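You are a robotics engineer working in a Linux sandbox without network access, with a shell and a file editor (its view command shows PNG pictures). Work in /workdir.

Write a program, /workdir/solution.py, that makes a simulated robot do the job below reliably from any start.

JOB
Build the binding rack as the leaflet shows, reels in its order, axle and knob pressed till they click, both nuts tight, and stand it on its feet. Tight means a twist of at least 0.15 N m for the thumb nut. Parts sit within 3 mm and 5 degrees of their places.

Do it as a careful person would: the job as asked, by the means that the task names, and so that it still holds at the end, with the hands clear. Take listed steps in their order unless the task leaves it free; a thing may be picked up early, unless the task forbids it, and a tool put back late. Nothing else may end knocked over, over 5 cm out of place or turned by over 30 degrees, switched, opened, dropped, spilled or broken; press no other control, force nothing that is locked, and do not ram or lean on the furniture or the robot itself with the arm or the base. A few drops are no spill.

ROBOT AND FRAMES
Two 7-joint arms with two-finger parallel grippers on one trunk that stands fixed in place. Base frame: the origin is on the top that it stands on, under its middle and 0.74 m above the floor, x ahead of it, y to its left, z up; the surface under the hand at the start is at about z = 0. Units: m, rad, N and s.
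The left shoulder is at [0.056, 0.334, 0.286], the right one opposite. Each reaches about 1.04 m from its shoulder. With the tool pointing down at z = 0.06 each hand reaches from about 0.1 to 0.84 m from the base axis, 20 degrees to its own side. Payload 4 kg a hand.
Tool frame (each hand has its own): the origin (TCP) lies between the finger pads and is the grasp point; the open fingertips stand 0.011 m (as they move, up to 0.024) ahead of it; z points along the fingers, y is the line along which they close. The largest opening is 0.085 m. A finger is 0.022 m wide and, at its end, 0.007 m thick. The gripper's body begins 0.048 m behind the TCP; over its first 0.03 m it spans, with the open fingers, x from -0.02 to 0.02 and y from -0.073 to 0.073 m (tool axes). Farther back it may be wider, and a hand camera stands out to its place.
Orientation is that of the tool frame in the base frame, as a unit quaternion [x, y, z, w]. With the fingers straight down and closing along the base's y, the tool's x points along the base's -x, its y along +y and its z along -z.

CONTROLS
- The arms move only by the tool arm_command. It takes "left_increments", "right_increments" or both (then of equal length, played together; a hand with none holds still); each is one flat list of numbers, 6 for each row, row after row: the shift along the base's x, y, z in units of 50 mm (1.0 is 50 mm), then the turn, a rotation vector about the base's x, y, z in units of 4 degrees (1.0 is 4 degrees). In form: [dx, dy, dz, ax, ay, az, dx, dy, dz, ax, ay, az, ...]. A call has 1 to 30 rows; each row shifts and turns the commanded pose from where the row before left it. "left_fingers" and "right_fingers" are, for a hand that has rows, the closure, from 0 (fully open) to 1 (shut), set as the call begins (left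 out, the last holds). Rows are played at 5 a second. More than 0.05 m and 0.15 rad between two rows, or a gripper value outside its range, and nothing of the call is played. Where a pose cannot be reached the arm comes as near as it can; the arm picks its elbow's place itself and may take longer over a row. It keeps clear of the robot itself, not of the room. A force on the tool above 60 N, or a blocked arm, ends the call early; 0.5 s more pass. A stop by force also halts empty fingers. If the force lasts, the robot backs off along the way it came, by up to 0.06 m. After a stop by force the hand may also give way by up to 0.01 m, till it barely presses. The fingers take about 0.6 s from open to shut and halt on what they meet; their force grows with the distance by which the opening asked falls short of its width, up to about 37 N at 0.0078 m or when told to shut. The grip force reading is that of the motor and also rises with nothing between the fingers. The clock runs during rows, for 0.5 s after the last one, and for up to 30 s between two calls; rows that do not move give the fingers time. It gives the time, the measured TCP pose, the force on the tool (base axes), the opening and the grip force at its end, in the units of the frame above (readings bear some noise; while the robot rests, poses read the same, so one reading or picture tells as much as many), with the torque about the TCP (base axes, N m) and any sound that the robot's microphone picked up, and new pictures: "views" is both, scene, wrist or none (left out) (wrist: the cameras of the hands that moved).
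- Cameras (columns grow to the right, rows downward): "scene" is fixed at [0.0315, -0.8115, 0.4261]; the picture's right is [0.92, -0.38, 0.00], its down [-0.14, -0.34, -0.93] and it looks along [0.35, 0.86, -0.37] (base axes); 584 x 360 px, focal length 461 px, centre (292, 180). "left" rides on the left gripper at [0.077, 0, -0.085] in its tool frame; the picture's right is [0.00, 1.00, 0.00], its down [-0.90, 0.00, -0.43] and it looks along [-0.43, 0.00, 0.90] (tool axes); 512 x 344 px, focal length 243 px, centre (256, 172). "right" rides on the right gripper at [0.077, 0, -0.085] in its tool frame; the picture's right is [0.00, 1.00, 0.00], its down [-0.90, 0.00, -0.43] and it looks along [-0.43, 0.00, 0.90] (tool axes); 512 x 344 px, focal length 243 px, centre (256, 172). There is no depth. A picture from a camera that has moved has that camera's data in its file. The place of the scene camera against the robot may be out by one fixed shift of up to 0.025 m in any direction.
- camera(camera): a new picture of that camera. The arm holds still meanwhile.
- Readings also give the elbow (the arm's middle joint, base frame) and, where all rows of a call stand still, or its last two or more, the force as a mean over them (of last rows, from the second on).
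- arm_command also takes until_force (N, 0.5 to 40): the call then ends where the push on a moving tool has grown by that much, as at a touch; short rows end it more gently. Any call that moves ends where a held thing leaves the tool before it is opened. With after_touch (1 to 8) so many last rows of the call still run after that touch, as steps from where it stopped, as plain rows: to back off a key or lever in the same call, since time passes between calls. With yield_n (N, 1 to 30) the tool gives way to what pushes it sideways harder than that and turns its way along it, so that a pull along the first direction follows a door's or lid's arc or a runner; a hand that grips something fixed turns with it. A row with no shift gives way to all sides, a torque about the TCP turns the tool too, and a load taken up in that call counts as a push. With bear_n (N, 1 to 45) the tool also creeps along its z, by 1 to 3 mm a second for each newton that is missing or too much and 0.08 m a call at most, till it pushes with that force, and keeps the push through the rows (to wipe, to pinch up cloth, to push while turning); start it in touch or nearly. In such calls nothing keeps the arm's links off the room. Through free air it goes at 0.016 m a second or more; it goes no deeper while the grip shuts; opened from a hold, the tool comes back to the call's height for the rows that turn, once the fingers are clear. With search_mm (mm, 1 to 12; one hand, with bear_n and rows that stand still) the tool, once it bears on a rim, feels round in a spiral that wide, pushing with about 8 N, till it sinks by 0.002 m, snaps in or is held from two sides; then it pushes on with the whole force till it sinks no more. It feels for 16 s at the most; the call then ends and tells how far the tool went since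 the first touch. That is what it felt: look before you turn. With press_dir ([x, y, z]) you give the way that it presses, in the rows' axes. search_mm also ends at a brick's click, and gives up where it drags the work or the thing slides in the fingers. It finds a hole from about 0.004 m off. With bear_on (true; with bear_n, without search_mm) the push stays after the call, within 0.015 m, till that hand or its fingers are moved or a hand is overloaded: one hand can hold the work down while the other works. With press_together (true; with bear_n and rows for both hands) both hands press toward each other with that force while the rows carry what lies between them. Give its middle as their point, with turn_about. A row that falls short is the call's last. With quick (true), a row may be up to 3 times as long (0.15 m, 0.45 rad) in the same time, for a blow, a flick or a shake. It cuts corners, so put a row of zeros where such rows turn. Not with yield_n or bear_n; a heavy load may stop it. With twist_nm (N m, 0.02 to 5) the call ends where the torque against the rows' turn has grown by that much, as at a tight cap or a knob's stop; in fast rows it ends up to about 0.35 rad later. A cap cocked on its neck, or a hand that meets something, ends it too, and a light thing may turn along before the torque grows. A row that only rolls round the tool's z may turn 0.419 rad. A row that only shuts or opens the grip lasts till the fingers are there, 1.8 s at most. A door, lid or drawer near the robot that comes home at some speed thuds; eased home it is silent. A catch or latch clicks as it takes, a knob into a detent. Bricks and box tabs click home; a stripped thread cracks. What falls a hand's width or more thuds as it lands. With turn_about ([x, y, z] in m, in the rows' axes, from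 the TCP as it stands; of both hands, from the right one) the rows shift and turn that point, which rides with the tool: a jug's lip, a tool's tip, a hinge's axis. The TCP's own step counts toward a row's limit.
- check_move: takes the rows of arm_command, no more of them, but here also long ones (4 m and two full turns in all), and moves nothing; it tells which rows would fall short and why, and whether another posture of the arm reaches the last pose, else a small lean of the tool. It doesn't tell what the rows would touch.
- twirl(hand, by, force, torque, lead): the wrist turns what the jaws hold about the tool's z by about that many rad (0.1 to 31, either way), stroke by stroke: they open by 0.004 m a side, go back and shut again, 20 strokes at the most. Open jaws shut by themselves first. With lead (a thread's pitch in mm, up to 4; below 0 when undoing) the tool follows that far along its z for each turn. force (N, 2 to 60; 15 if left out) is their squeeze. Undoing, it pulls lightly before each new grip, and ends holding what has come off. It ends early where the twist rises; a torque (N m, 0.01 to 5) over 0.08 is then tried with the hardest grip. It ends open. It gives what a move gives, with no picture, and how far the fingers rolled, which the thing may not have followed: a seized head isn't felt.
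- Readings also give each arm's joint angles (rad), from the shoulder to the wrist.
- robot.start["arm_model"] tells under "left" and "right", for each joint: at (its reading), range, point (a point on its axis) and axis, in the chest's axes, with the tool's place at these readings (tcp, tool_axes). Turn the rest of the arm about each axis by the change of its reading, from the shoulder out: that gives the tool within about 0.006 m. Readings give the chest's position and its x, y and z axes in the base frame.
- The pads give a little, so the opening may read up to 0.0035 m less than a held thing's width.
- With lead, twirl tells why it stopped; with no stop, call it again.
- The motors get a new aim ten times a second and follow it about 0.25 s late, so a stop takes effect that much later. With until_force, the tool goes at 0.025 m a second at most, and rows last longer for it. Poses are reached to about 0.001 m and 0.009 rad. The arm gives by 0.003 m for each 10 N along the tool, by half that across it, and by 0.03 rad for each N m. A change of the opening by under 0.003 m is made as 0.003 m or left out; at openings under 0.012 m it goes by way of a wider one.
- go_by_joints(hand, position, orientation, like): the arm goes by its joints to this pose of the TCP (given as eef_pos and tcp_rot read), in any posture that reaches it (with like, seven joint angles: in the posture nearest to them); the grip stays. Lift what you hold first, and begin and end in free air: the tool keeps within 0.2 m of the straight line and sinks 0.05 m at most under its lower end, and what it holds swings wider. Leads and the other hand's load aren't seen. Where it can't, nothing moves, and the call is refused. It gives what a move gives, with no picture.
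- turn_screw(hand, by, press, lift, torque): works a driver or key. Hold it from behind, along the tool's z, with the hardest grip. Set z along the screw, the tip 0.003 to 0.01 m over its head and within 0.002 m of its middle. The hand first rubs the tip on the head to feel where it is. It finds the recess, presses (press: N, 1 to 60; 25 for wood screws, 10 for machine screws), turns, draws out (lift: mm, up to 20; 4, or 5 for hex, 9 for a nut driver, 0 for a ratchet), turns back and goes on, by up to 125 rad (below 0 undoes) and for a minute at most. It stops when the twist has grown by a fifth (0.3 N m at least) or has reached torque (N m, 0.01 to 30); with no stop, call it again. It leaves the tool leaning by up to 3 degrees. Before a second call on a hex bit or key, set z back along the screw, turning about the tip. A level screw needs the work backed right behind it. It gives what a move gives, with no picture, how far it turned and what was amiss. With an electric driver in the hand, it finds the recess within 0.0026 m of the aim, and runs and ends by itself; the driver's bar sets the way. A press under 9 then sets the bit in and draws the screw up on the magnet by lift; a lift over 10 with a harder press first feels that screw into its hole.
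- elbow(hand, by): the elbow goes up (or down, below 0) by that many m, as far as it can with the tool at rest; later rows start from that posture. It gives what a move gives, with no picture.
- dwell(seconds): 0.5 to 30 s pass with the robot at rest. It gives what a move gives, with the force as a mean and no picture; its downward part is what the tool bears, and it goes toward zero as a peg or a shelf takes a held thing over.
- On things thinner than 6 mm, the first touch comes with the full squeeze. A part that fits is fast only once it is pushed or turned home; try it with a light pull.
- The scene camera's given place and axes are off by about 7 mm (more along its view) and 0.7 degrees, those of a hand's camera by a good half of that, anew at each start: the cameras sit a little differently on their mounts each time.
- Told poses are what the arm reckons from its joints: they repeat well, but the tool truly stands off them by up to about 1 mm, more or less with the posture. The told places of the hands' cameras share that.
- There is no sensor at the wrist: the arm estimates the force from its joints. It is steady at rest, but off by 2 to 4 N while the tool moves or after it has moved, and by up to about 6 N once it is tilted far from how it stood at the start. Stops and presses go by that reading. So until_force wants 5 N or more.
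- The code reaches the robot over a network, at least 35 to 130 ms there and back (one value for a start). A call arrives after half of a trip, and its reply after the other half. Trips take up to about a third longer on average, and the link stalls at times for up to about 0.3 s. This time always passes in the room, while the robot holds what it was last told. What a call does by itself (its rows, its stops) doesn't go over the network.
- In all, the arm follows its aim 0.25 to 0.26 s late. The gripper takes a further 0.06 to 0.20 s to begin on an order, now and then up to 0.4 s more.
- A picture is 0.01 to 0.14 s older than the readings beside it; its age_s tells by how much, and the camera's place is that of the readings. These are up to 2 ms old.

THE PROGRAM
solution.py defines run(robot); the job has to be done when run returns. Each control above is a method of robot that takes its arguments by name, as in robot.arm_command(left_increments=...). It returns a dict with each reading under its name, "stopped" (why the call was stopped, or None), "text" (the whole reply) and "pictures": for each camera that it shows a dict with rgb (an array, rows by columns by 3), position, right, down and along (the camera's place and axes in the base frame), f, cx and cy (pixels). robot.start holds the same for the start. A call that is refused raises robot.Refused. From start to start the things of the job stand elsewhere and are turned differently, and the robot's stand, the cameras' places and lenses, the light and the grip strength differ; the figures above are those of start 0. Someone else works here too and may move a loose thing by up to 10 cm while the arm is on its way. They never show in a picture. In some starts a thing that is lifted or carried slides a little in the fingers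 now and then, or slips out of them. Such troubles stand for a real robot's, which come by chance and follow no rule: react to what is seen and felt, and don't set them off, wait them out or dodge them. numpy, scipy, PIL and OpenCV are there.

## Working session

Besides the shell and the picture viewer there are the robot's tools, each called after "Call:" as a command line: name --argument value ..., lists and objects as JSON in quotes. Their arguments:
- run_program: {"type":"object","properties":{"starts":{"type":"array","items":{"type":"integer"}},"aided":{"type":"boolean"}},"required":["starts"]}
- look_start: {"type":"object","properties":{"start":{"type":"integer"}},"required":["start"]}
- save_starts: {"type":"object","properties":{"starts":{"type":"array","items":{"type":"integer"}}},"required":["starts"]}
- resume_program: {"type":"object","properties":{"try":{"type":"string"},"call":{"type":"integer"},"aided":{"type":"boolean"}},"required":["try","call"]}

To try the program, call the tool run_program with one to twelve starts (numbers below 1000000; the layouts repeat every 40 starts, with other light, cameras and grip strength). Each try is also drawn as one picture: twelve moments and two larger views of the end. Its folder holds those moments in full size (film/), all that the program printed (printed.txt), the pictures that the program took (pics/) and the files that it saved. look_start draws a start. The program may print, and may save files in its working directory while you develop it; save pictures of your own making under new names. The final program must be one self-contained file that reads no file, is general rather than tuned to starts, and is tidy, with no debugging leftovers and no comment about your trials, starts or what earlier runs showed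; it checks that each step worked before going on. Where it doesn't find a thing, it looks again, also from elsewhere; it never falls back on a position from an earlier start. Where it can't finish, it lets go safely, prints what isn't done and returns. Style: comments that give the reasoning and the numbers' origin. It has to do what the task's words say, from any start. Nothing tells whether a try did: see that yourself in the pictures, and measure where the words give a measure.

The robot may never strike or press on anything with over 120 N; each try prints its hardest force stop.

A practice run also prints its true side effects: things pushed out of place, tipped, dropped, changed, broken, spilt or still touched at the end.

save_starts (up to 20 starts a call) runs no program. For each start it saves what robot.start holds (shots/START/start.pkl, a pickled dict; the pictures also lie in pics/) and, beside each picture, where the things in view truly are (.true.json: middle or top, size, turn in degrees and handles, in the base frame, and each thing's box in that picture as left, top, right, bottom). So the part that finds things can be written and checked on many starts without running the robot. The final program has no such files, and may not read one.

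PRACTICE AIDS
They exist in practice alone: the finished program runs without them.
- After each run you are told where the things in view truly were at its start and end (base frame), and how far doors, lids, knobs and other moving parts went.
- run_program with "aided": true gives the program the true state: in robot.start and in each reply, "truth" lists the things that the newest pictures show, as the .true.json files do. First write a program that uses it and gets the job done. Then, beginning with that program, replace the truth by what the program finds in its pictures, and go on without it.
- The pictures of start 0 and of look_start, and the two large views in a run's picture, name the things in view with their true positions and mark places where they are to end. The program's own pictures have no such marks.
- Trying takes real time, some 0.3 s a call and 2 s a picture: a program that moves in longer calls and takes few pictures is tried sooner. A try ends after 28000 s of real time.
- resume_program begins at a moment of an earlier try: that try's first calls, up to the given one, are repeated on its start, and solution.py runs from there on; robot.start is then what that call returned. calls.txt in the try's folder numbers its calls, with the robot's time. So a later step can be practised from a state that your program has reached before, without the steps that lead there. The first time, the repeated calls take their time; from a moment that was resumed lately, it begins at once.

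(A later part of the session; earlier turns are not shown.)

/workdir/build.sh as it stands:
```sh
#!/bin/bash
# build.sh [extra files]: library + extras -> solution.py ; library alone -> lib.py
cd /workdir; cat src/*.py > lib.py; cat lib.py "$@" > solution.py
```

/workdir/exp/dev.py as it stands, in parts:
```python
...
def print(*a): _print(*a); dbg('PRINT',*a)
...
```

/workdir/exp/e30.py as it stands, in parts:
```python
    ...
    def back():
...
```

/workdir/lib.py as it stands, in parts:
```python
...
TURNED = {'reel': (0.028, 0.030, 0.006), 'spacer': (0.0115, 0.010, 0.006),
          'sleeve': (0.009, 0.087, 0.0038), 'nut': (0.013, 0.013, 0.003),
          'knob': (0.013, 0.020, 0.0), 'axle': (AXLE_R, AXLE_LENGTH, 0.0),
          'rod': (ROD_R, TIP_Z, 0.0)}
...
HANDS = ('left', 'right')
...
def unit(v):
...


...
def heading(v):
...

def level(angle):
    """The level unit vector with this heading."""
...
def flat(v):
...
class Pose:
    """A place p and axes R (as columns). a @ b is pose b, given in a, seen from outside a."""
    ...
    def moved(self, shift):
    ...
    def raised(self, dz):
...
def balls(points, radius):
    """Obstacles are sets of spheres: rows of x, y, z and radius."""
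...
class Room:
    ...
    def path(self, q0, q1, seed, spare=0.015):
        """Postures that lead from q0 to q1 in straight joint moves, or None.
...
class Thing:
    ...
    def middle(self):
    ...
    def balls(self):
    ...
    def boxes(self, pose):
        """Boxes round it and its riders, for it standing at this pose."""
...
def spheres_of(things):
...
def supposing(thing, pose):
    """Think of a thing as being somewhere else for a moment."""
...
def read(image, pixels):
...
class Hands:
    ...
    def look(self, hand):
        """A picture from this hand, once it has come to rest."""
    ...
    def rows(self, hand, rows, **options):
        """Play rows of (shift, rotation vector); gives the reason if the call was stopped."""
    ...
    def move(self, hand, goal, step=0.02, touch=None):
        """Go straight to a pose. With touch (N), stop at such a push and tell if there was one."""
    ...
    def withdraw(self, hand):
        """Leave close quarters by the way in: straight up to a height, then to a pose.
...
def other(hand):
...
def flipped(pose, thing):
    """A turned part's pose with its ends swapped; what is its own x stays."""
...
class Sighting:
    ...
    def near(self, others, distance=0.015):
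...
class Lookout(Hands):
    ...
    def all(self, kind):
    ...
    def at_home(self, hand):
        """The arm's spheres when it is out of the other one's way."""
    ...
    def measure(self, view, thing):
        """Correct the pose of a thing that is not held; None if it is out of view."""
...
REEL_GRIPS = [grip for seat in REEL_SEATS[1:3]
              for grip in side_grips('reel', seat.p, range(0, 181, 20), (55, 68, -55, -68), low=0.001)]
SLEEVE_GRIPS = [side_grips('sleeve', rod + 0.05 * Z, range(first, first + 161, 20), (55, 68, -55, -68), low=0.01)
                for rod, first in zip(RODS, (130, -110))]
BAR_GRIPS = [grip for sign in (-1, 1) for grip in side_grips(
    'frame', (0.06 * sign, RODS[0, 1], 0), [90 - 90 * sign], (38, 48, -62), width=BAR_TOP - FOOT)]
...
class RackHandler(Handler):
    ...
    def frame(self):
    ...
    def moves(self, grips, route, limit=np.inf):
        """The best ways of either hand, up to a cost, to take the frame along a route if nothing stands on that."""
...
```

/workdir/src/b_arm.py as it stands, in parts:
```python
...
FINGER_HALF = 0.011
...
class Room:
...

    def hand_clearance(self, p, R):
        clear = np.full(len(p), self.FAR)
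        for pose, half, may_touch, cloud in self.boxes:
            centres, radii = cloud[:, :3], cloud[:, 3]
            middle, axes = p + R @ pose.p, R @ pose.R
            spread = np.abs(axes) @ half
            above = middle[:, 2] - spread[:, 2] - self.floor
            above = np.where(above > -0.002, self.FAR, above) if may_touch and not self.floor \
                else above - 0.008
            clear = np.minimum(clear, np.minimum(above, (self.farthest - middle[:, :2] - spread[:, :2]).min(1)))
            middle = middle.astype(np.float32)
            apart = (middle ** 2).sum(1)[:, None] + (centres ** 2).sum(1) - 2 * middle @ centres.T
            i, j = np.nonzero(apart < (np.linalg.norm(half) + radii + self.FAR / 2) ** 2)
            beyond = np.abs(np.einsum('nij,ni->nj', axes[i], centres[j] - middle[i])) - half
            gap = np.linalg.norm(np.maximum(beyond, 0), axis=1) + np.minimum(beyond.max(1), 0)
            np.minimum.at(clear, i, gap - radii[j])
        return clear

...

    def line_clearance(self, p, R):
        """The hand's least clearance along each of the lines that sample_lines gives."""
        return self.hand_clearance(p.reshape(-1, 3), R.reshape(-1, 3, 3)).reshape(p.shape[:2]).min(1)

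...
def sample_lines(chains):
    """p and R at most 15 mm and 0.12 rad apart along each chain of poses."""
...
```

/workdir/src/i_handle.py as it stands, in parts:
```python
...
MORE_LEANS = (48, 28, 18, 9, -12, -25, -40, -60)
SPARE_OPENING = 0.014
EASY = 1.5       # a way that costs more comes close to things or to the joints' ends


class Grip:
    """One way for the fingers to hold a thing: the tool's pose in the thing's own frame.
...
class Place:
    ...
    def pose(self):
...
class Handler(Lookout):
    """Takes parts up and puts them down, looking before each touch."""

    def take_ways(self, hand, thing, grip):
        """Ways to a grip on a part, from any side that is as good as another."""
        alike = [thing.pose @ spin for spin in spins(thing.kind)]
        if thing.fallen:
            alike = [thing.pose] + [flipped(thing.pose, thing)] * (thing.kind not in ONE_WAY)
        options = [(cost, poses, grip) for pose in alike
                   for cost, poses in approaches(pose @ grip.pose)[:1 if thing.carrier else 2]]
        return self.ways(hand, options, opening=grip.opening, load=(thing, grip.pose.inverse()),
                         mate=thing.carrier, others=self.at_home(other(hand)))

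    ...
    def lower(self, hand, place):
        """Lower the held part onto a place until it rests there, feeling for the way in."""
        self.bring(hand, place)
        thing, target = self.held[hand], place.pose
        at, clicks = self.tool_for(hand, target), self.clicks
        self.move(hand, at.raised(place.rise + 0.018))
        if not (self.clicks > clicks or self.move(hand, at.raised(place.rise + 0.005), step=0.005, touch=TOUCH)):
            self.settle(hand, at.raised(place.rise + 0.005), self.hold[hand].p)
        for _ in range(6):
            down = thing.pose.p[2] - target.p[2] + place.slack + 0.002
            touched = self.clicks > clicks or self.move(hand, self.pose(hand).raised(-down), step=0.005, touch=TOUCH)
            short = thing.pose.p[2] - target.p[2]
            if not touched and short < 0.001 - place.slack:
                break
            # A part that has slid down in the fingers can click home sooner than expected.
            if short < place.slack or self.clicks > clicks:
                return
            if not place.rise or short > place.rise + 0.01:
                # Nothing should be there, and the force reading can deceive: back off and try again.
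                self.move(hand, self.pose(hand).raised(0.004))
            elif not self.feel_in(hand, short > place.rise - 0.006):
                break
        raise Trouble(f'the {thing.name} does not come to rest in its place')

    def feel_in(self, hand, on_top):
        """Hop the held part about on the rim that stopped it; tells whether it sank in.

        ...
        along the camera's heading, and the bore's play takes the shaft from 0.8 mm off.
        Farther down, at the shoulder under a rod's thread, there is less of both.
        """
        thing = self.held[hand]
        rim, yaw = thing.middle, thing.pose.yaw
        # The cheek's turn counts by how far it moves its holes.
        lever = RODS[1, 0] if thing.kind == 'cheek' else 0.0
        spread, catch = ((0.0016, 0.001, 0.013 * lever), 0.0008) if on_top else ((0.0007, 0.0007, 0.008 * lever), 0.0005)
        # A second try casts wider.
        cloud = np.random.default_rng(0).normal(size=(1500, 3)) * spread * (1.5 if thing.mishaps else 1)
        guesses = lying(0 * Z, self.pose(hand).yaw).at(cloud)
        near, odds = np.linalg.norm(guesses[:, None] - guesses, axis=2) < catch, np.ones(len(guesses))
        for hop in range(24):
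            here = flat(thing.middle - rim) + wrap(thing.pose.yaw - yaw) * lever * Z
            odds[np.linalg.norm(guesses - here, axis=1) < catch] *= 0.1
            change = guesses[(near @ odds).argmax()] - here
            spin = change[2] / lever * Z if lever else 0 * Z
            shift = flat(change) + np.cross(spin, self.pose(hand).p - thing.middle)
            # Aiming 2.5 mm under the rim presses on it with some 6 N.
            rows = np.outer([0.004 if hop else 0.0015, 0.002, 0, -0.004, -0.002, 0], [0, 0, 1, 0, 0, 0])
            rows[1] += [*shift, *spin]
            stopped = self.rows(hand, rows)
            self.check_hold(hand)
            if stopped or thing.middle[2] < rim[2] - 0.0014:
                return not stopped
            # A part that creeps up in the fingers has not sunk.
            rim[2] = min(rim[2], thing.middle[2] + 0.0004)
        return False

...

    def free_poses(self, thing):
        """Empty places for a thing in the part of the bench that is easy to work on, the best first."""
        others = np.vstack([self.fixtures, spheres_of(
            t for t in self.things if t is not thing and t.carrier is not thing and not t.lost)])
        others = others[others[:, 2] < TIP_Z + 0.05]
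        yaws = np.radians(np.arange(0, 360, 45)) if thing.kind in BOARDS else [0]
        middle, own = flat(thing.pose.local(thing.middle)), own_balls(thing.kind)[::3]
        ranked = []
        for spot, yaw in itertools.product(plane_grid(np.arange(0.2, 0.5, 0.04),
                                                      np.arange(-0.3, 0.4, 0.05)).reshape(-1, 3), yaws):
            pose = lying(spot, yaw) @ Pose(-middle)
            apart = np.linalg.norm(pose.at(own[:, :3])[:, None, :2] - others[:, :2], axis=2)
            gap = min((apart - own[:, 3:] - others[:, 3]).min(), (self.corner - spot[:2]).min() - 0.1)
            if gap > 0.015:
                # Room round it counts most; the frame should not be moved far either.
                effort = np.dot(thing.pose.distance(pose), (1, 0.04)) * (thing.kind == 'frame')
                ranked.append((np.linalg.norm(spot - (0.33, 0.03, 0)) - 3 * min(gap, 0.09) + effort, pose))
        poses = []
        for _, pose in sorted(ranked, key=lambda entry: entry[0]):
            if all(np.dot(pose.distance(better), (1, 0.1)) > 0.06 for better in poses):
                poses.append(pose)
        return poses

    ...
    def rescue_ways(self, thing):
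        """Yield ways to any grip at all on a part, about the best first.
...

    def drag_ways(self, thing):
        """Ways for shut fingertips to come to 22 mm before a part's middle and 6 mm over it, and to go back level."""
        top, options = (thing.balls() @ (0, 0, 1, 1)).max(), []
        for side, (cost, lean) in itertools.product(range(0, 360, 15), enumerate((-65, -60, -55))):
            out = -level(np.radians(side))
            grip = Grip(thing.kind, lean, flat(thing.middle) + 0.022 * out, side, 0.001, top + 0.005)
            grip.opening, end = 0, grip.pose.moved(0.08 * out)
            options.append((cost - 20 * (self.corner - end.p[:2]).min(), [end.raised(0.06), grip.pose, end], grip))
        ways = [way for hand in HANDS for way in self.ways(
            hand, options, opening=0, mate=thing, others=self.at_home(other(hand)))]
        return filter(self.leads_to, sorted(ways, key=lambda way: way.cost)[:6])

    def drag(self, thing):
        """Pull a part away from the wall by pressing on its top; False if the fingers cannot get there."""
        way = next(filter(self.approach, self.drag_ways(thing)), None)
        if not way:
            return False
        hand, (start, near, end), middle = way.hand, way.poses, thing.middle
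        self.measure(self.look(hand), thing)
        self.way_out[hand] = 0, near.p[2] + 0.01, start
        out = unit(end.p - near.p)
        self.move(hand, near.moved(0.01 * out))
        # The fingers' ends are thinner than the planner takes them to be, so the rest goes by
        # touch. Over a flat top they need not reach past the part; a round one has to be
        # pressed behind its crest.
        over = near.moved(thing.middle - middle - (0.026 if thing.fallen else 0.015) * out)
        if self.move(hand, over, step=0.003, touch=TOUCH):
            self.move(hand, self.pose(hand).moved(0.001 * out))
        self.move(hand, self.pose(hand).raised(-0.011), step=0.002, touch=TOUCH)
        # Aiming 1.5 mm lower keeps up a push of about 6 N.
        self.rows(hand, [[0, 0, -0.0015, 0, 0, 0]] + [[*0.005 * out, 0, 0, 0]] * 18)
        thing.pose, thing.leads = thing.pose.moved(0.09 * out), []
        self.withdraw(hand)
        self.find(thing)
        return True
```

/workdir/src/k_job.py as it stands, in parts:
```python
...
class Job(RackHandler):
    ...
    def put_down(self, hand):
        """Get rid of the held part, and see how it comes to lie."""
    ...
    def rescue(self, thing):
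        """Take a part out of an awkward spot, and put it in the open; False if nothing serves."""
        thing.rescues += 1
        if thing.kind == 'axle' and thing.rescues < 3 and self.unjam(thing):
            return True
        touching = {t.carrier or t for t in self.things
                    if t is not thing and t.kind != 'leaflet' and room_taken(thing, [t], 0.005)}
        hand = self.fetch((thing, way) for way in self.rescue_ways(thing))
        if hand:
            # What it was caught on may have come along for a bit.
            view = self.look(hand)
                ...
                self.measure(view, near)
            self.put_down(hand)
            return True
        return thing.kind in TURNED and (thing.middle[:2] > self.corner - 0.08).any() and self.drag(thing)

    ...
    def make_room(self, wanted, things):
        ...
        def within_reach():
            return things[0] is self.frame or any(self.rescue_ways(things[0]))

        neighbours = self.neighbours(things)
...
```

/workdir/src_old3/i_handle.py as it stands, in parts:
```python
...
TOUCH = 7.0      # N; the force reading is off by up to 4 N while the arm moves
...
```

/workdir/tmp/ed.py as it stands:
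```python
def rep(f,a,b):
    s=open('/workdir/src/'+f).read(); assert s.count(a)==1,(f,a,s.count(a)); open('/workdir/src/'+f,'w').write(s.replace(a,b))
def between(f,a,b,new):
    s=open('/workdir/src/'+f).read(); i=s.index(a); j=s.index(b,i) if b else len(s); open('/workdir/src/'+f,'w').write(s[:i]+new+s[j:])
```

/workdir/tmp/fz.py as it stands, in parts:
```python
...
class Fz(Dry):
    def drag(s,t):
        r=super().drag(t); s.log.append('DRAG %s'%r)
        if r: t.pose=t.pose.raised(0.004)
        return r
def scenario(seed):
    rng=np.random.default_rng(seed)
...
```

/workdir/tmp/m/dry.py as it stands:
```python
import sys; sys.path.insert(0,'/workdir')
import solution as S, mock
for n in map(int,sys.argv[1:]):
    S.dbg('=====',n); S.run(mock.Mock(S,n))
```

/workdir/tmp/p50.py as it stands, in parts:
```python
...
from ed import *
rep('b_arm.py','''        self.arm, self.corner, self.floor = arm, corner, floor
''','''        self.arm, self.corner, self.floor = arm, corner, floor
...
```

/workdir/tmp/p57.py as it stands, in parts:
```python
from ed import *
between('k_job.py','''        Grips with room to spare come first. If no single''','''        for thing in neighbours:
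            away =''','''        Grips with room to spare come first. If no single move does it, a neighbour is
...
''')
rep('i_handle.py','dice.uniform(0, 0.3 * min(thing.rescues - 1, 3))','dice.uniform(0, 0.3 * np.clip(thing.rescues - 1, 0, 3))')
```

```bash
cd /workdir && cat > tmp/p58.py <<'E'
from ed import *
between('i_handle.py','    def drag_ways(self, thing):','        way = next(filter(self.approach, self.drag_ways','''    def drag_ways(self, thing):
        """Ways to pull a part off what it lies against, if it does.

        Shut fingertips come to 22 mm before its middle and 5 mm over it, and go back level.
        """
        own, options = thing.balls(), []
        top, others = (own @ (0, 0, 1, 1)).max(), self.obstacles(thing)

        def gap(shift):
            apart = np.linalg.norm(own[:, None, :3] + shift - others[:, :3], axis=2) - others[:, 3]
            return (np.hstack([apart, self.corner - own[:, :2] - shift[:2]]) - own[:, 3:]).min()

        now = gap(0 * Z)
        for side in range(0, 360, 15) if thing.kind in TURNED and now < 0.03 else []:
            out = -level(np.radians(side))
            gains = [gap(share * DRAG * out) - now for share in (0.2, 0.5, 1)]
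            for cost, lean in enumerate((-65, -55, -45, -30) if min(gains) > -0.001 and gains[-1] > 0.01 else ()):
                grip = Grip(thing.kind, lean, flat(thing.middle) + 0.022 * out, side, 0.001, top + 0.005)
                grip.opening, end = 0, grip.pose.moved((DRAG - 0.01) * out)
                options.append((0.5 * cost - 20 * sum(gains), [end.raised(0.06), grip.pose, end], grip))
        ways = [way for hand in HANDS for way in self.ways(
            hand, options, opening=0, mate=thing, snug=True, others=self.at_home(other(hand)))]
        return filter(self.leads_to, sorted(ways, key=lambda way: way.cost)[:6])

    def drag(self, thing):
        """Pull a part toward the open by pressing on its top; False if the fingers cannot get there."""
''')
rep('i_handle.py','''[[*0.005 * out, 0, 0, 0]] * 18)
        thing.pose, thing.leads = thing.pose.moved(0.09 * out), []''','''[[*DRAG / 12 * out, 0, 0, 0]] * 12)
        thing.pose, thing.leads = thing.pose.moved(DRAG * out), []''')
rep('i_handle.py','''SPARE_OPENING = 0.014
''','''SPARE_OPENING = 0.014
DRAG = 0.06      # so far from a wall, a part can be taken as usual
''')
rep('i_handle.py','''    def free_poses(self, thing):
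        """Empty places for a thing in the part of the bench that is easy to work on, the best first."""
        others = np.vstack([self.fixtures, spheres_of(
            t for t in self.things if t is not thing and t.carrier is not thing and not t.lost)])
''','''    def obstacles(self, thing):
        """Spheres for all that a thing could be in the way of."""
        return np.vstack([self.fixtures, spheres_of(t for t in self.things if thing not in (t, t.carrier) and not t.lost)])

    def free_poses(self, thing):
        """Empty places for a thing in the part of the bench that is easy to work on, the best first."""
        others = self.obstacles(thing)
''')
rep('k_job.py','''            self.put_down(hand)
            return True
        return thing.kind in TURNED and (thing.middle[:2] > self.corner - 0.08).any() and self.drag(thing)''','''            self.put_down(hand)
        return bool(hand) or self.drag(thing)''')
rep('k_job.py','''any(self.rescue_ways(things[0]))
''','''any(self.rescue_ways(things[0])) or any(self.drag_ways(things[0]))
''')
# regrip at once after a vain search
rep('i_handle.py','''            elif not self.feel_in(hand, short > place.rise - 0.006):
                break
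''','''            elif not self.feel_in(hand, short > place.rise - 0.006):
                # It may have slid along the camera's line of sight, so a second try in this
                # grip is not worth making. Only the axle can be seen from the side as well.
                thing.mishaps += thing.kind != 'axle'
                break
''')
rep('i_handle.py','''        # A second try casts wider.
        cloud = np.random.default_rng(0).normal(size=(1500, 3)) * spread * (1.5 if thing.mishaps else 1)
''','''        # After a search in vain, the next one casts wider.
        cloud = np.random.default_rng(0).normal(size=(1500, 3)) * spread * (1.5 if self.felt_in_vain else 1)
        self.felt_in_vain = True
''')
rep('i_handle.py','''            if stopped or thing.middle[2] < rim[2] - 0.0014:
                return not stopped
''','''            if stopped or thing.middle[2] < rim[2] - 0.0014:
                self.felt_in_vain = bool(stopped)
                return not stopped
''')
rep('i_handle.py','''    """Takes parts up and puts them down, looking before each touch."""

''','''    """Takes parts up and puts them down, looking before each touch."""
    felt_in_vain = False         # whether the last search for a hole came to nothing

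''')
E
cd tmp && python p58.py; cd ..; ./build.sh
python - <<'E'
s=open('/workdir/tmp/fz.py').read()
s=s.replace('''        r=super().drag(t); s.log.append('DRAG %s'%r)
        if r: t.pose=t.pose.raised(0.004)
        return r
''','''        p=t.pose; r=super().drag(t); s.log.append('DRAG %s'%r)
        if r:
            d=flat(t.pose.p-p.p)
            if t.fallen:
                a=p.R[:,2]*(p.R[:,2]@d); c=d-a; k=min(1,0.014/max(np.linalg.norm(c),1e-6)); d=d*k
            t.pose=p.moved(d)
        return r
    def find(s,t,pl=()):
        super().find(t)
        if t.pose.R[2,2]<-0.5: t.pose=flipped(t.pose,t)
''')
open('/workdir/tmp/fz.py','w').write(s)
E
(timeout 560 ./py tmp/fz.py 2 4 8 12 $(seq 14 2 199) > tmp/fz0.txt 2>&1 & timeout 560 ./py tmp/fz.py 3 9 15 29 $(seq 31 2 199) > tmp/fz1.txt 2>&1; wait); cat tmp/fz0.txt tmp/fz1.txt | cut -c1-230
```

```text
FAIL the hands cannot get at the nut as they need to | 2 034_start95/467 nut-fallen at [ 0.049 -0.275] by robot cpu 40 ROOM(nut RESCUE( DRAG False False) 40s)
OK | 4 053_start533/551 nut-fallen at [ 0.48  -0.291] by leaflet cpu 15 ROOM(nut RESCUE( found-fallen DRAG True True) 3s) ROOM(nut RESCUE( nu:r18/3.3 found-fallen True) 11s) nu:l38/1.0
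OK | 8 035_start130/724 nut at [ 0.121 -0.327] by robot cpu 18 ROOM(nut RESCUE( found DRAG True True) 16s) nu:r38/0.5
OK | 12 034_start93/395 sleeve-fallen at [ 0.455 -0.034] by leaflet cpu 6 ROOM(sleeve RESCUE( sl:r35/0.8 found True) 5s) sl:l0/0.2
FAIL the spacer cannot be taken as its seat requires | 14 036_start164/178 spacer-fallen at [0.034 0.045] by robot cpu 151 ROOM(spacer RESCUE( DRAG False False) re:r0/0.7 27s) ROOM(spacer RESCUE( DRAG False False) nu:l38/0.2 24s) 
FAIL the hands cannot get at the sleeve as they need to | 16 035_start142/434 sleeve-fallen at [0.367 0.336] by holder cpu 88 ROOM(sleeve RESCUE( DRAG False False) nu:l38/0.3 19s) ROOM(sleeve RESCUE( DRAG False False) nu:l38/0.3 1
OK | 18 035_start131/741 knob at [0.066 0.53 ] by wall cpu 20 ROOM(knob RESCUE( found DRAG True True) 16s) kn:l-60/2.4
OK | 20 034_start93/785 knob-fallen at [0.679 0.259] by wall cpu 15 ROOM(knob RESCUE( found-fallen DRAG True True) 4s) ROOM(knob RESCUE( kn:l-50/3.1 found-fallen True) 10s) kn:r38/1.7
OK | 22 035_start132/538 nut-fallen at [0.447 0.441] by holder cpu 15 ROOM(nut RESCUE( nu:l0/2.7 found-fallen True) 14s) nu:l38/0.9
OK | 24 035_start129/473 sleeve-fallen at [0.408 0.201] by frame cpu 9 ROOM(sleeve RESCUE( sl:l35/1.4 found True) 7s) sl:r0/0.3
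OK | 26 035_start140/483 nut-fallen at [ 0.378 -0.027] by frame cpu 18 ROOM(nut RESCUE( found-fallen DRAG True True) 4s) ROOM(nut RESCUE( nu:l35/4.1 found-fallen True) 12s) nu:l38/0.9
OK | 28 036_start165/346 sleeve-fallen at [ 0.258 -0.179] by frame cpu 13 ROOM(sleeve RESCUE( sl:l0/3.6 found-fallen True) 11s) sl:l38/1.0
OK | 30 034_start88/291 spacer-fallen at [0.23  0.409] by cheek cpu 12 ROOM(spacer RESCUE( sp:l18/3.7 found-fallen True) 12s) sp:l38/1.8
OK | 32 034_start86/946 nut-fallen at [0.353 0.233] by frame cpu 13 ROOM(nut RESCUE( nu:l35/2.9 found-fallen True) 12s) nu:l38/1.0
OK | 34 034_start80/57 spacer at [0.219 0.09 ] by frame cpu 1 sp:r38/1.8
FAIL the hands cannot get at the sleeve as they need to | 36 034_start86/686 sleeve-fallen at [0.681 0.266] by wall cpu 43 ROOM(sleeve RESCUE( found-fallen DRAG True True) 4s) ROOM(sleeve RESCUE( found-fallen DRAG True True) 4s) R
OK | 38 035_start138/137 reel-fallen at [0.401 0.23 ] by holder cpu 15 ROOM(yellow reel RESCUE( re:l0/2.6 found-fallen True) 14s) re:r38/0.8
OK | 40 036_start160/416 sleeve-fallen at [0.209 0.099] by frame cpu 7 ROOM(sleeve RESCUE( sl:r35/1.8 found True) 5s) sl:l38/0.7
OK | 42 036_start162/312 spacer-fallen at [ 0.525 -0.157] by leaflet cpu 24 ROOM(spacer RESCUE( found-fallen DRAG True True) 8s) ROOM(spacer RESCUE( sp:r18/3.2 found-fallen True) 15s) sp:l48/1.0
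OK | 44 034_start85/634 nut-fallen at [0.411 0.482] by wall cpu 21 ROOM(nut RESCUE( found-fallen DRAG True True) 3s) ROOM(nut RESCUE( found-fallen DRAG True True) 3s) ROOM(nut RESCUE( nu:r-50/5.7 found-fallen True) 13s) nu:l38/1.2
OK | 46 036_start167/401 sleeve-fallen at [ 0.279 -0.156] by knob cpu 5 ROOM(sleeve kn:r38/1.4 4s) sl:l48/1.4
FAIL the hands cannot get at the nut as they need to | 3 034_start83/601 nut-fallen at [ 0.056 -0.006] by robot cpu 57 ROOM(nut RESCUE( DRAG False False) kn:r38/0.2 29s) ROOM(nut RESCUE( DRAG False False) 27s)
FAIL the hands cannot get at the sleeve as they need to | 9 036_start166/370 sleeve-fallen at [0.376 0.338] by holder cpu 107 ROOM(sleeve RESCUE( DRAG False False) nu:l0/0.2 23s) ROOM(sleeve RESCUE( DRAG False False) nu:l38/0.3 27
OK | 15 036_start147/708 knob at [0.104 0.29 ] by robot cpu 49 ROOM(knob RESCUE( DRAG False False) RACK:r38/0.1[4]@0.28,0.15,108 29s) ROOM(knob RESCUE( found DRAG True True) 15s) kn:l38/0.5
OK | 29 034_start80/761 knob-fallen at [ 0.109 -0.296] by robot cpu 17 ROOM(knob RESCUE( found-fallen DRAG True True) 4s) ROOM(knob RESCUE( found-fallen DRAG True True) 4s) ROOM(knob RESCUE( kn:r35/3.8 found-fallen True) 9s) kn:r3
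OK | 31 036_start167/401 sleeve-fallen at [0.406 0.01 ] by leaflet cpu 11 ROOM(sleeve RESCUE( sl:l0/3.8 found-fallen True) 10s) sl:l38/1.4
OK | 33 035_start138/457 nut-fallen at [ 0.523 -0.118] by leaflet cpu 13 ROOM(nut RESCUE( nu:r-18/3.7 found-fallen True) 12s) nu:r38/0.7
OK | 35 035_start129/348 spacer-fallen at [0.566 0.294] by cheek cpu 7 ROOM(spacer ch:l0/1.0 6s) sp:l48/0.8
OK | 37 036_start147/57 spacer at [0.42  0.287] by holder cpu 34 ROOM(spacer RESCUE( found DRAG True True) 31s) sp:r38/3.1
OK | 39 035_start139/779 knob-fallen at [0.311 0.038] by frame cpu 11 ROOM(knob RESCUE( kn:l35/3.3 found-fallen True) 10s) kn:l38/1.2
OK | 41 053_start543/360 sleeve-fallen at [0.299 0.029] by frame cpu 1 sl:l38/2.2
OK | 43 036_start145/379 sleeve-fallen at [ 0.423 -0.022] by frame cpu 1 sl:r48/2.3
OK | 45 035_start142/892 knob-fallen at [0.41  0.206] by holder cpu 10 ROOM(knob RESCUE( kn:l18/4.8 found-fallen True) 9s) kn:l38/1.1
OK | 47 036_start160/275 spacer at [0.433 0.232] by holder cpu 25 ROOM(spacer RESCUE( sp:l18/2.1 found True) 23s) sp:l38/0.5
OK | 49 035_start130/426 spacer-fallen at [0.376 0.191] by holder cpu 16 ROOM(spacer RESCUE( found-fallen DRAG True True) 4s) ROOM(spacer RESCUE( sp:r-50/3.6 found-fallen True) 11s) sp:r38/1.4
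OK | 51 053_start533/459 sleeve-fallen at [ 0.424 -0.473] by knob cpu 1 sl:r38/2.0
OK | 53 034_start80/622 nut at [0.513 0.107] by leaflet cpu 22 ROOM(nut RESCUE( nu:l0/1.7 found True) 18s) nu:l0/0.4
OK | 55 036_start164/740 knob at [0.47  0.447] by holder cpu 20 ROOM(knob RESCUE( kn:l0/0.9 found True) 17s) kn:l0/0.1
OK | 57 036_start146/140 spacer-fallen at [ 0.508 -0.027] by leaflet cpu 16 ROOM(spacer RESCUE( found-fallen DRAG True True) 4s) ROOM(spacer RESCUE( sp:r-18/2.3 found-fallen True) 11s) sp:r38/0.7
OK | 59 035_start143/720 nut at [0.523 0.218] by leaflet cpu 24 ROOM(nut RESCUE( nu:l-18/1.6 found True) 20s) nu:l0/0.1
OK | 61 035_start131/372 sleeve-fallen at [0.241 0.147] by cheek cpu 7 ROOM(sleeve RESCUE( sl:l35/1.8 found True) 5s) sl:r38/0.6
OK | 63 035_start142/403 sleeve-fallen at [0.091 0.252] by robot cpu 9 ROOM(sleeve RESCUE( sl:r18/4.9 found True) 7s) sl:l38/0.4
OK | 65 034_start81/487 spacer-fallen at [0.341 0.251] by holder cpu 19 ROOM(spacer RESCUE( DRAG False False) RACK:r38/1.4[4]@0.34,0.09,-174 6s) ROOM(spacer RESCUE( sp:l18/3.2 found-fallen True) 11s) sp:r38/1.2
OK | 67 035_start137/466 nut-fallen at [ 0.426 -0.234] by frame cpu 13 ROOM(nut RESCUE( nu:r-35/4.7 found-fallen True) 12s) nu:r38/0.9
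OK | 69 035_start142/213 spacer-fallen at [0.212 0.243] by frame cpu 15 ROOM(spacer RESCUE( found-fallen DRAG True True) 3s) ROOM(spacer RESCUE( found-fallen DRAG True True) 3s) ROOM(spacer RESCUE( sp:r-35/4.4 found-fallen True) 8
FAIL the hands cannot get at the knob as they need to | 71 034_start88/858 knob-fallen at [0.026 0.051] by robot cpu 17 ROOM(knob RESCUE( DRAG False False) 17s)
OK | 73 035_start140/483 nut-fallen at [ 0.318 -0.008] by frame cpu 6 ROOM(nut RESCUE( nu:l35/1.8 found True) 4s) nu:r0/0.5
OK | 75 034_start88/323 sleeve-fallen at [0.36  0.294] by holder cpu 22 ROOM(sleeve RESCUE( found-fallen DRAG True True) 6s) ROOM(sleeve RESCUE( sl:l0/3.5 found-fallen True) 15s) sl:l38/1.1
```

```bash
cd /workdir && cat > tmp/p59.py <<'E'
from ed import *
between('i_handle.py','    def drag_ways(self, thing):',None,'''    def ways_off(self, thing):
        """(cost, heading) for the directions that lead a part off what it lies against, if it does."""
        own, others = thing.balls(), self.obstacles(thing)

        def gap(shift):
            apart = np.linalg.norm(own[:, None, :3] + shift - others[:, :3], axis=2) - others[:, 3]
            return (np.hstack([apart, self.corner - own[:, :2] - shift[:2]]) - own[:, 3:]).min()

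        now = gap(0 * Z)
        for toward in np.radians(np.arange(0, 360, 15)) if thing.kind in TURNED and now < 0.03 else []:
            gains = [gap(share * DRAG * level(toward)) - now for share in (0.2, 0.5, 1)]
            if min(gains) > -0.001 and gains[-1] > 0.01:
                yield -20 * sum(gains), toward

    def drag_ways(self, thing):
        """Ways for shut fingertips to come in level, 5 mm over a part, and to go back.

        Their lowest edge is to press on the middle of a flat top, or behind the crest of a
        round one. They are thinner than the planner takes them to be, so for the last
        stretch only the rest of the hand is checked.
        """
        top, past, options, ways = (thing.balls() @ (0, 0, 1, 1)).max(), 0.008 if thing.fallen else -0.002, [], []
        for (cost, toward), (rank, lean) in itertools.product(self.ways_off(thing), enumerate(DRAG_LEANS)):
            out, edge = level(toward), np.sqrt(2) * FINGER_HALF * np.sin(np.radians(abs(lean) - 45)) * (abs(lean) > 5)
            grip = Grip(thing.kind, lean, flat(thing.middle) + (edge - past) * out,
                        np.degrees(toward) + 180 * (lean < 0), 0.001, top + 0.005)
            grip.opening, end = 0, grip.pose.moved(DRAG * out)
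            options.append((cost + 0.4 * rank, [end.raised(0.06), grip.pose.moved((0.018 + past) * out), end], grip))
        for hand in HANDS if options else []:
            room = dict(opening=0, mate=thing, snug=True, others=self.at_home(other(hand)))
            clear = self.room(hand, **room).line_clearance(
                *sample_lines([[grip.pose] for *_, grip in options]), fingers=False)
            ways += self.ways(hand, list(itertools.compress(options, clear > 0)), **room)
        return filter(self.leads_to, sorted(ways, key=lambda way: way.cost)[:6])

    def drag(self, thing):
        """Pull a part toward the open by pressing on its top; False if the fingers cannot get there."""
        way = next(filter(self.approach, self.drag_ways(thing)), None)
        if not way:
            return False
        hand, (start, near, end), middle = way.hand, way.poses, thing.middle
        self.measure(self.look(hand), thing)
        self.way_out[hand] = 0, near.p[2] + 0.01, start
        out = unit(end.p - near.p)
        self.move(hand, near.moved(0.01 * out))
        if self.move(hand, way.tag.pose.moved(thing.middle - middle), step=0.003, touch=TOUCH):
            self.move(hand, self.pose(hand).moved(0.001 * out))
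        self.move(hand, self.pose(hand).raised(-0.011), step=0.002, touch=TOUCH)
        # Aiming 1.5 mm lower keeps up a push of about 6 N.
        self.rows(hand, [[0, 0, -0.0015, 0, 0, 0]] + [[*DRAG / 12 * out, 0, 0, 0]] * 12)
        thing.pose, thing.leads = thing.pose.moved(DRAG * out), []
        self.withdraw(hand)
        self.find(thing)
        return True


''')
rep('i_handle.py','''DRAG = 0.06      # so far from a wall, a part can be taken as usual
''','''DRAG = 0.06      # so far from a wall, a part can be taken as usual
''')
rep('i_handle.py','''SPARE_OPENING = 0.014
''','''DRAG_LEANS = (-65, -55, -45, -30, 30, -1, 1)
SPARE_OPENING = 0.014
''')
rep('b_arm.py','''    def hand_clearance(self, p, R):
        clear = np.full(len(p), self.FAR)
        for pose, half, may_touch, cloud in self.boxes:''','''    def hand_clearance(self, p, R, fingers=True):
        clear = np.full(len(p), self.FAR)
        for pose, half, may_touch, cloud in self.boxes[0 if fingers else 2:]:''')
rep('b_arm.py','''    def line_clearance(self, p, R):''','''    def line_clearance(self, p, R, fingers=True):''')
rep('b_arm.py','''R.reshape(-1, 3, 3)).reshape(p.shape[:2]).min(1)''','''R.reshape(-1, 3, 3), fingers).reshape(p.shape[:2]).min(1)''')
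E
tail -5 src_old9/i_handle.py | cat -A | cut -c1-60; cd tmp && python p59.py; cd ..; ./build.sh
(timeout 500 ./py tmp/fz.py 16 36 2 14 4 18 20 $(seq 48 2 199) > tmp/fz0.txt 2>&1 & timeout 500 ./py tmp/fz.py 9 3 71 5 $(seq 77 2 199) > tmp/fz1.txt 2>&1; wait); cat tmp/fz0.txt tmp/fz1.txt | sed 's/the hands cannot get at the//; s/ as they need to//; s/found-fallen/ff/g' | cut -c1-200
```

```text
        self.withdraw(hand)$
        self.find(thing)$
        return True$
$
$
FAIL  sleeve | 16 035_start142/434 sleeve-fallen at [0.367 0.336] by holder cpu 104 ROOM(sleeve RESCUE( DRAG False False) nu:l38/0.3 23s) ROOM(sleeve RESCUE( DRAG False False) nu:l38/0.3 23s) ROOM(sle
FAIL  sleeve | 36 034_start86/686 sleeve-fallen at [0.681 0.266] by wall cpu 42 ROOM(sleeve RESCUE( ff DRAG True True) 4s) ROOM(sleeve RESCUE( ff DRAG True True) 4s) ROOM(sleeve RESCUE( DRAG False Fal
FAIL  nut | 2 034_start95/467 nut-fallen at [ 0.049 -0.275] by robot cpu 40 ROOM(nut RESCUE( DRAG False False) 40s)
FAIL the spacer cannot be taken as its seat requires | 14 036_start164/178 spacer-fallen at [0.034 0.045] by robot cpu 160 ROOM(spacer RESCUE( DRAG False False) re:r0/0.7 26s) ROOM(spacer RESCUE( DRAG
OK | 4 053_start533/551 nut-fallen at [ 0.48  -0.291] by leaflet cpu 16 ROOM(nut RESCUE( ff DRAG True True) 3s) ROOM(nut RESCUE( nu:r18/3.3 ff True) 11s) nu:l38/1.0
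FAIL  knob | 18 035_start131/741 knob at [0.066 0.53 ] by wall cpu 97 ROOM(knob RESCUE( DRAG False False) 95s)
OK | 20 034_start93/785 knob-fallen at [0.679 0.259] by wall cpu 13 ROOM(knob RESCUE( ff DRAG True True) 3s) ROOM(knob RESCUE( kn:l-50/3.0 ff True) 9s) kn:r38/1.7
OK | 48 035_start131/231 spacer-fallen at [ 0.501 -0.046] by leaflet cpu 14 ROOM(spacer RESCUE( ff DRAG True True) 3s) ROOM(spacer RESCUE( sp:l-18/3.5 ff True) 9s) sp:r38/1.2
FAIL  sleeve | 9 036_start166/370 sleeve-fallen at [0.376 0.338] by holder cpu 103 ROOM(sleeve RESCUE( DRAG False False) nu:l0/0.2 23s) ROOM(sleeve RESCUE( DRAG False False) nu:l38/0.3 23s) ROOM(sleev
FAIL  nut | 3 034_start83/601 nut-fallen at [ 0.056 -0.006] by robot cpu 57 ROOM(nut RESCUE( DRAG False False) kn:r38/0.2 30s) ROOM(nut RESCUE( DRAG False False) 26s)
FAIL  knob | 71 034_start88/858 knob-fallen at [0.026 0.051] by robot cpu 19 ROOM(knob RESCUE( DRAG False False) 18s)
OK | 5 036_start164/611 nut at [-0.028  0.05 ] by robot cpu 22 ROOM(nut RESCUE( found DRAG True True) 18s) nu:l38/1.8
FAIL the spacer cannot be taken as its seat requires | 77 036_start162/420 spacer-fallen at [0.134 0.642] by wall cpu 76 ROOM(spacer RESCUE( ff DRAG True True) 4s) ROOM(spacer RESCUE( ff DRAG True Tru
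OK | 79 036_start167/310 spacer-fallen at [0.374 0.285] by holder cpu 13 ROOM(spacer RESCUE( sp:r-18/4.0 ff True) 12s) sp:r38/0.8
OK | 81 035_start134/203 spacer-fallen at [0.408 0.313] by holder cpu 33 ROOM(spacer RESCUE( DRAG False False) RACK:l38/1.3[4]@0.40,0.25,-92 11s) ROOM(spacer RESCUE( ff DRAG True True) 6s) ROOM(spacer
OK | 83 035_start129/695 nut-fallen at [ 0.524 -0.09 ] by leaflet cpu 13 ROOM(nut RESCUE( nu:r-18/3.4 ff True) 12s) nu:r38/0.9
FAIL  nut | 85 034_start82/471 nut-fallen at [0.035 0.046] by robot cpu 119 ROOM(nut RESCUE( DRAG False False) kn:r0/0.4 42s) ROOM(nut RESCUE( DRAG False False) nu:r0/1.4 41s) ROOM(nut RESCUE( DRAG Fa
OK | 87 035_start142/459 sleeve-fallen at [0.372 0.411] by holder cpu 14 ROOM(sleeve RESCUE( sl:l18/2.6 ff True) 14s) sl:l38/0.8
OK | 89 035_start143/595 nut at [ 0.521 -0.103] by leaflet cpu 24 ROOM(nut RESCUE( nu:r-18/1.4 found True) 20s) nu:l0/0.3
```

```bash
cd /workdir && cat > tmp/c16.py <<'E'
import sys; sys.path.insert(0,'tmp')
from fz import *
for seed in (16,9,36,18):
    J,t,d=scenario(seed); print(d,'axis',t.pose.R[:,2].round(2),'frame',J.frame.pose.p.round(2),J.corner)
    H=J.all('holder')[0]; print('  holder',H.pose.p.round(3),np.degrees(H.pose.yaw).round(),[r.pose.p.round(2) for r in H.riders])
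    for k in range(3 if seed==36 else 1):
        print('  off',[(round(float(c),1),round(np.degrees(a))) for c,a in J.ways_off(t)])
        W=list(J.drag_ways(t))
        print('  ways',[(w.hand,round(np.degrees(w.tag.lean)),round(np.degrees(heading(w.poses[2].p-w.poses[1].p))),round(float(w.cost),1)) for w in W])
        if W: J.drag(t); print(t.middle)
E
./py tmp/c16.py; grep "^FAIL.* 77 " tmp/fz1.txt
```

```text
16 035_start142/434 sleeve-fallen at [0.367 0.336] by holder axis [ 0.63 -0.78  0.  ] frame [ 0.28  0.29 -0.  ] [0.69 0.59]
  holder [ 0.435  0.287 -0.   ] -77.0 [array([0.44, 0.28, 0.02]), array([0.45, 0.24, 0.02])]
  off [(-0.6, 120), (-0.8, 135), (-1.0, 165), (-0.6, 255), (-0.5, 270)]
  ways []
9 036_start166/370 sleeve-fallen at [0.376 0.338] by holder axis [ 0.05 -1.    0.  ] frame [ 0.28  0.34 -0.  ] [0.695 0.705]
  holder [0.416 0.408 0.   ] -89.0 [array([0.42, 0.4 , 0.02]), array([0.42, 0.35, 0.02]), array([0.42, 0.3 , 0.02])]
  off [(-0.5, 105), (-1.0, 120), (-1.1, 135), (-1.0, 150)]
  ways []
36 034_start86/686 sleeve-fallen at [0.681 0.266] by wall axis [ 0.1 -1.   0. ] frame [ 0.28  0.34 -0.  ] [0.695 0.695]
  holder [0.416 0.408 0.   ] -88.0 []
  off [(-0.5, 105), (-1.0, 120), (-1.4, 135), (-1.8, 150), (-2.0, 165), (-2.0, 180), (-2.0, 195), (-1.8, 210), (-1.4, 225), (-1.0, 240), (-0.5, 255)]
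  ways [('left', -65, 150, -1.1), ('left', -55, 150, -0.8), ('left', -65, -165, -0.7), ('left', -45, 165, -0.7), ('left', -45, -165, -0.7), ('left', -55, -165, -0.5)]
[0.6657 0.2744 0.009 ]
  off [(-0.5, 105), (-1.0, 120), (-1.4, 135), (-1.8, 150), (-2.0, 165), (-2.0, 180), (-2.0, 195), (-1.6, 210), (-1.3, 225), (-0.9, 240), (-0.5, 255)]
  ways [('left', -65, 150, -1.7), ('left', -65, 135, -1.3), ('left', -55, 150, -1.3), ('left', -45, 165, -1.0), ('left', -55, 135, -0.9), ('left', -45, 150, -0.8)]
[0.6508 0.283  0.009 ]
  off []
  ways []
18 035_start131/741 knob at [0.066 0.53 ] by wall axis [0. 0. 1.] frame [ 0.36 -0.02 -0.  ] [0.745 0.545]
  holder [ 0.52   0.218 -0.   ] -111.0 []
  off [(-0.5, 195), (-1.0, 210), (-1.4, 225), (-1.8, 240), (-2.0, 255), (-2.0, 270), (-2.0, 285), (-1.8, 300), (-1.4, 315), (-1.0, 330), (-0.5, 345)]
  ways []
FAIL the spacer cannot be taken as its seat requires | 77 036_start162/420 spacer-fallen at [0.134 0.642] by wall cpu 76 ROOM(spacer RESCUE( found-fallen DRAG True True) 4s) ROOM(spacer RESCUE( found-fallen DRAG True True) 4s) ROOM(spacer RESCUE( found-fallen DRAG True True) 4s) ROOM(spacer RESCUE( DRAG False False) sp:l0/1.4 31s) ROOM(spacer RESCUE( DRAG False False) kn:l0/0.2 30s)
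```

```bash
cd /workdir && cat > tmp/p60.py <<'E'
from ed import *
rep('i_handle.py',''' if thing.kind in TURNED and now < 0.03 else []''',''' if thing.kind in TURNED else []''')
rep('i_handle.py','''"""(cost, heading) for the directions that lead a part off what it lies against, if it does."""''','''"""(cost, heading) for the directions that lead a part away from what is nearest to it."""''')
E
cd tmp && python p60.py; cd ..; ./build.sh; cat tmp/mk436.py; ls -t exp | head; cat exp/w49.py exp/w47.py 2>/dev/null | head -70
cat > tmp/c16b.py <<'E'
import sys; sys.path.insert(0,'tmp')
from fz import *
for seed in (16,9):
    J,t,d=scenario(seed); print(d,np.degrees(J.frame.pose.yaw))
    with supposing(J.frame,Pose((-2,0,0))): print(any(J.rescue_ways(t)),any(J.drag_ways(t)))
    F=J.free_poses(J.frame)[:60]; s=J.frame.pose
    print(len(F),[sum(bool(J.moves(G,[s,p])) for p in F) for G in (BAR_GRIPS,REEL_GRIPS,SLEEVE_GRIPS[0],SLEEVE_GRIPS[1])], [bool(J.moves(G,[s,s])) for G in (BAR_GRIPS,REEL_GRIPS)])
E
./py tmp/c16b.py
```

```text
import os,sys,pickle
os.chdir('/workdir/runs/x436'); sys.path.insert(0,'/workdir')
import lib
d=pickle.load(open('/workdir/tmp/j436.pkl','rb'))
exec(open('/workdir/exp/dev.py').read(),lib.__dict__)
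job=lib.Job.__new__(lib.Job); job.__dict__.update(d)
for k,r in enumerate(job.frame.riders): r.seat=lib.STEPS[k][1]
job.heard['snap']=1; nut=job.all('nut')[0]; nut.lost=True; nut.pose=nut.pose.moved((0.02,-0.005,0.1))
lib._N[0]=480; lib.ckpt(job)
w50.py
wall.py
dev.py
w436.py
w39.py
k27.py
k50.py
slip.py
slipC.py
drop.py
16 035_start142/434 sleeve-fallen at [0.367 0.336] by holder -3.191431095222808
True True
60 [0, 9, 10, 13] [False, True]
9 036_start166/370 sleeve-fallen at [0.376 0.338] by holder 0.7883697279659091
False True
60 [0, 5, 12, 13] [False, True]
```

```bash
cd /workdir && ls && ls tmp | head -100 && cat build.sh resume.sh && diff -r src_old9 src | wc -l
```

```text
build.sh
chk.sh
ctx.sh
dsum.py
exp
final_v1.py
final_v2.py
final_v3.py
lib.py
mock.py
off.py
pics
py
resume.sh
runs
shots
solution.py
src
src_old1
src_old2
src_old3
src_old4
src_old5
src_old6
src_old7
src_old8
src_old9
start0
summ.py
tmp
tools.py
a.png
a1.py
a2.py
a3.py
a4.py
a5.py
a550.py
a6.py
a7.py
axles.pkl
b.png
c12.py
c16.py
c16b.py
c436.py
c436b.py
c436c.py
c49.py
c51.py
c550.py
c58.py
c96.py
col.pkl
col.py
d1.txt
d2.txt
dry.py
e1.py
e100.py
e101.py
e102.py
e103.py
e2.py
e3.py
e30.py
e31.py
e32.py
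e33.py
e34.py
e35.py
e36.py
e4.py
e99.py
e_1.py
e_2.py
e_3.py
e_4.py
e_5.py
e_fit1.py
ed.py
endm.py
f1.py
f2.py
f3.py
fails.pkl
fi.py
fz.py
fz0.txt
fz1.txt
g1.py
g2.py
holdev.py
holds.py
hv.py
j436.pkl
k1.py
k2.py
ld39.py
lf.py
m
m.py
mk436.py
names.py
names2.py
nz.py
o0.txt
o1.txt
o2.txt
p50.py
p51.py
p52.py
p53.py
p54.py
p55.py
p56.py
p57.py
p58.py
p59.py
p60.py
q1.py
r8.py
s0.png
s10.png
sc0.png
sc12.png
sl.py
sr.py
sr2.py
sr3.py
sr_old.py
#!/bin/bash
# build.sh [extra files]: library + extras -> solution.py ; library alone -> lib.py
cd /workdir; cat src/*.py > lib.py; cat lib.py "$@" > solution.py
#!/bin/bash
# usage: resume.sh RUN CALL [experiment.py]
python - "$1" "$2" <<'P' > tmp/state.py
import sys,zlib,base64
print('_STATE=(%s,%r)'%(sys.argv[2],base64.b64encode(zlib.compress(open('runs/%s/ck_%s.pkl'%(sys.argv[1],sys.argv[2]),'rb').read()))))
P
./build.sh exp/dev.py tmp/state.py $3
144
```

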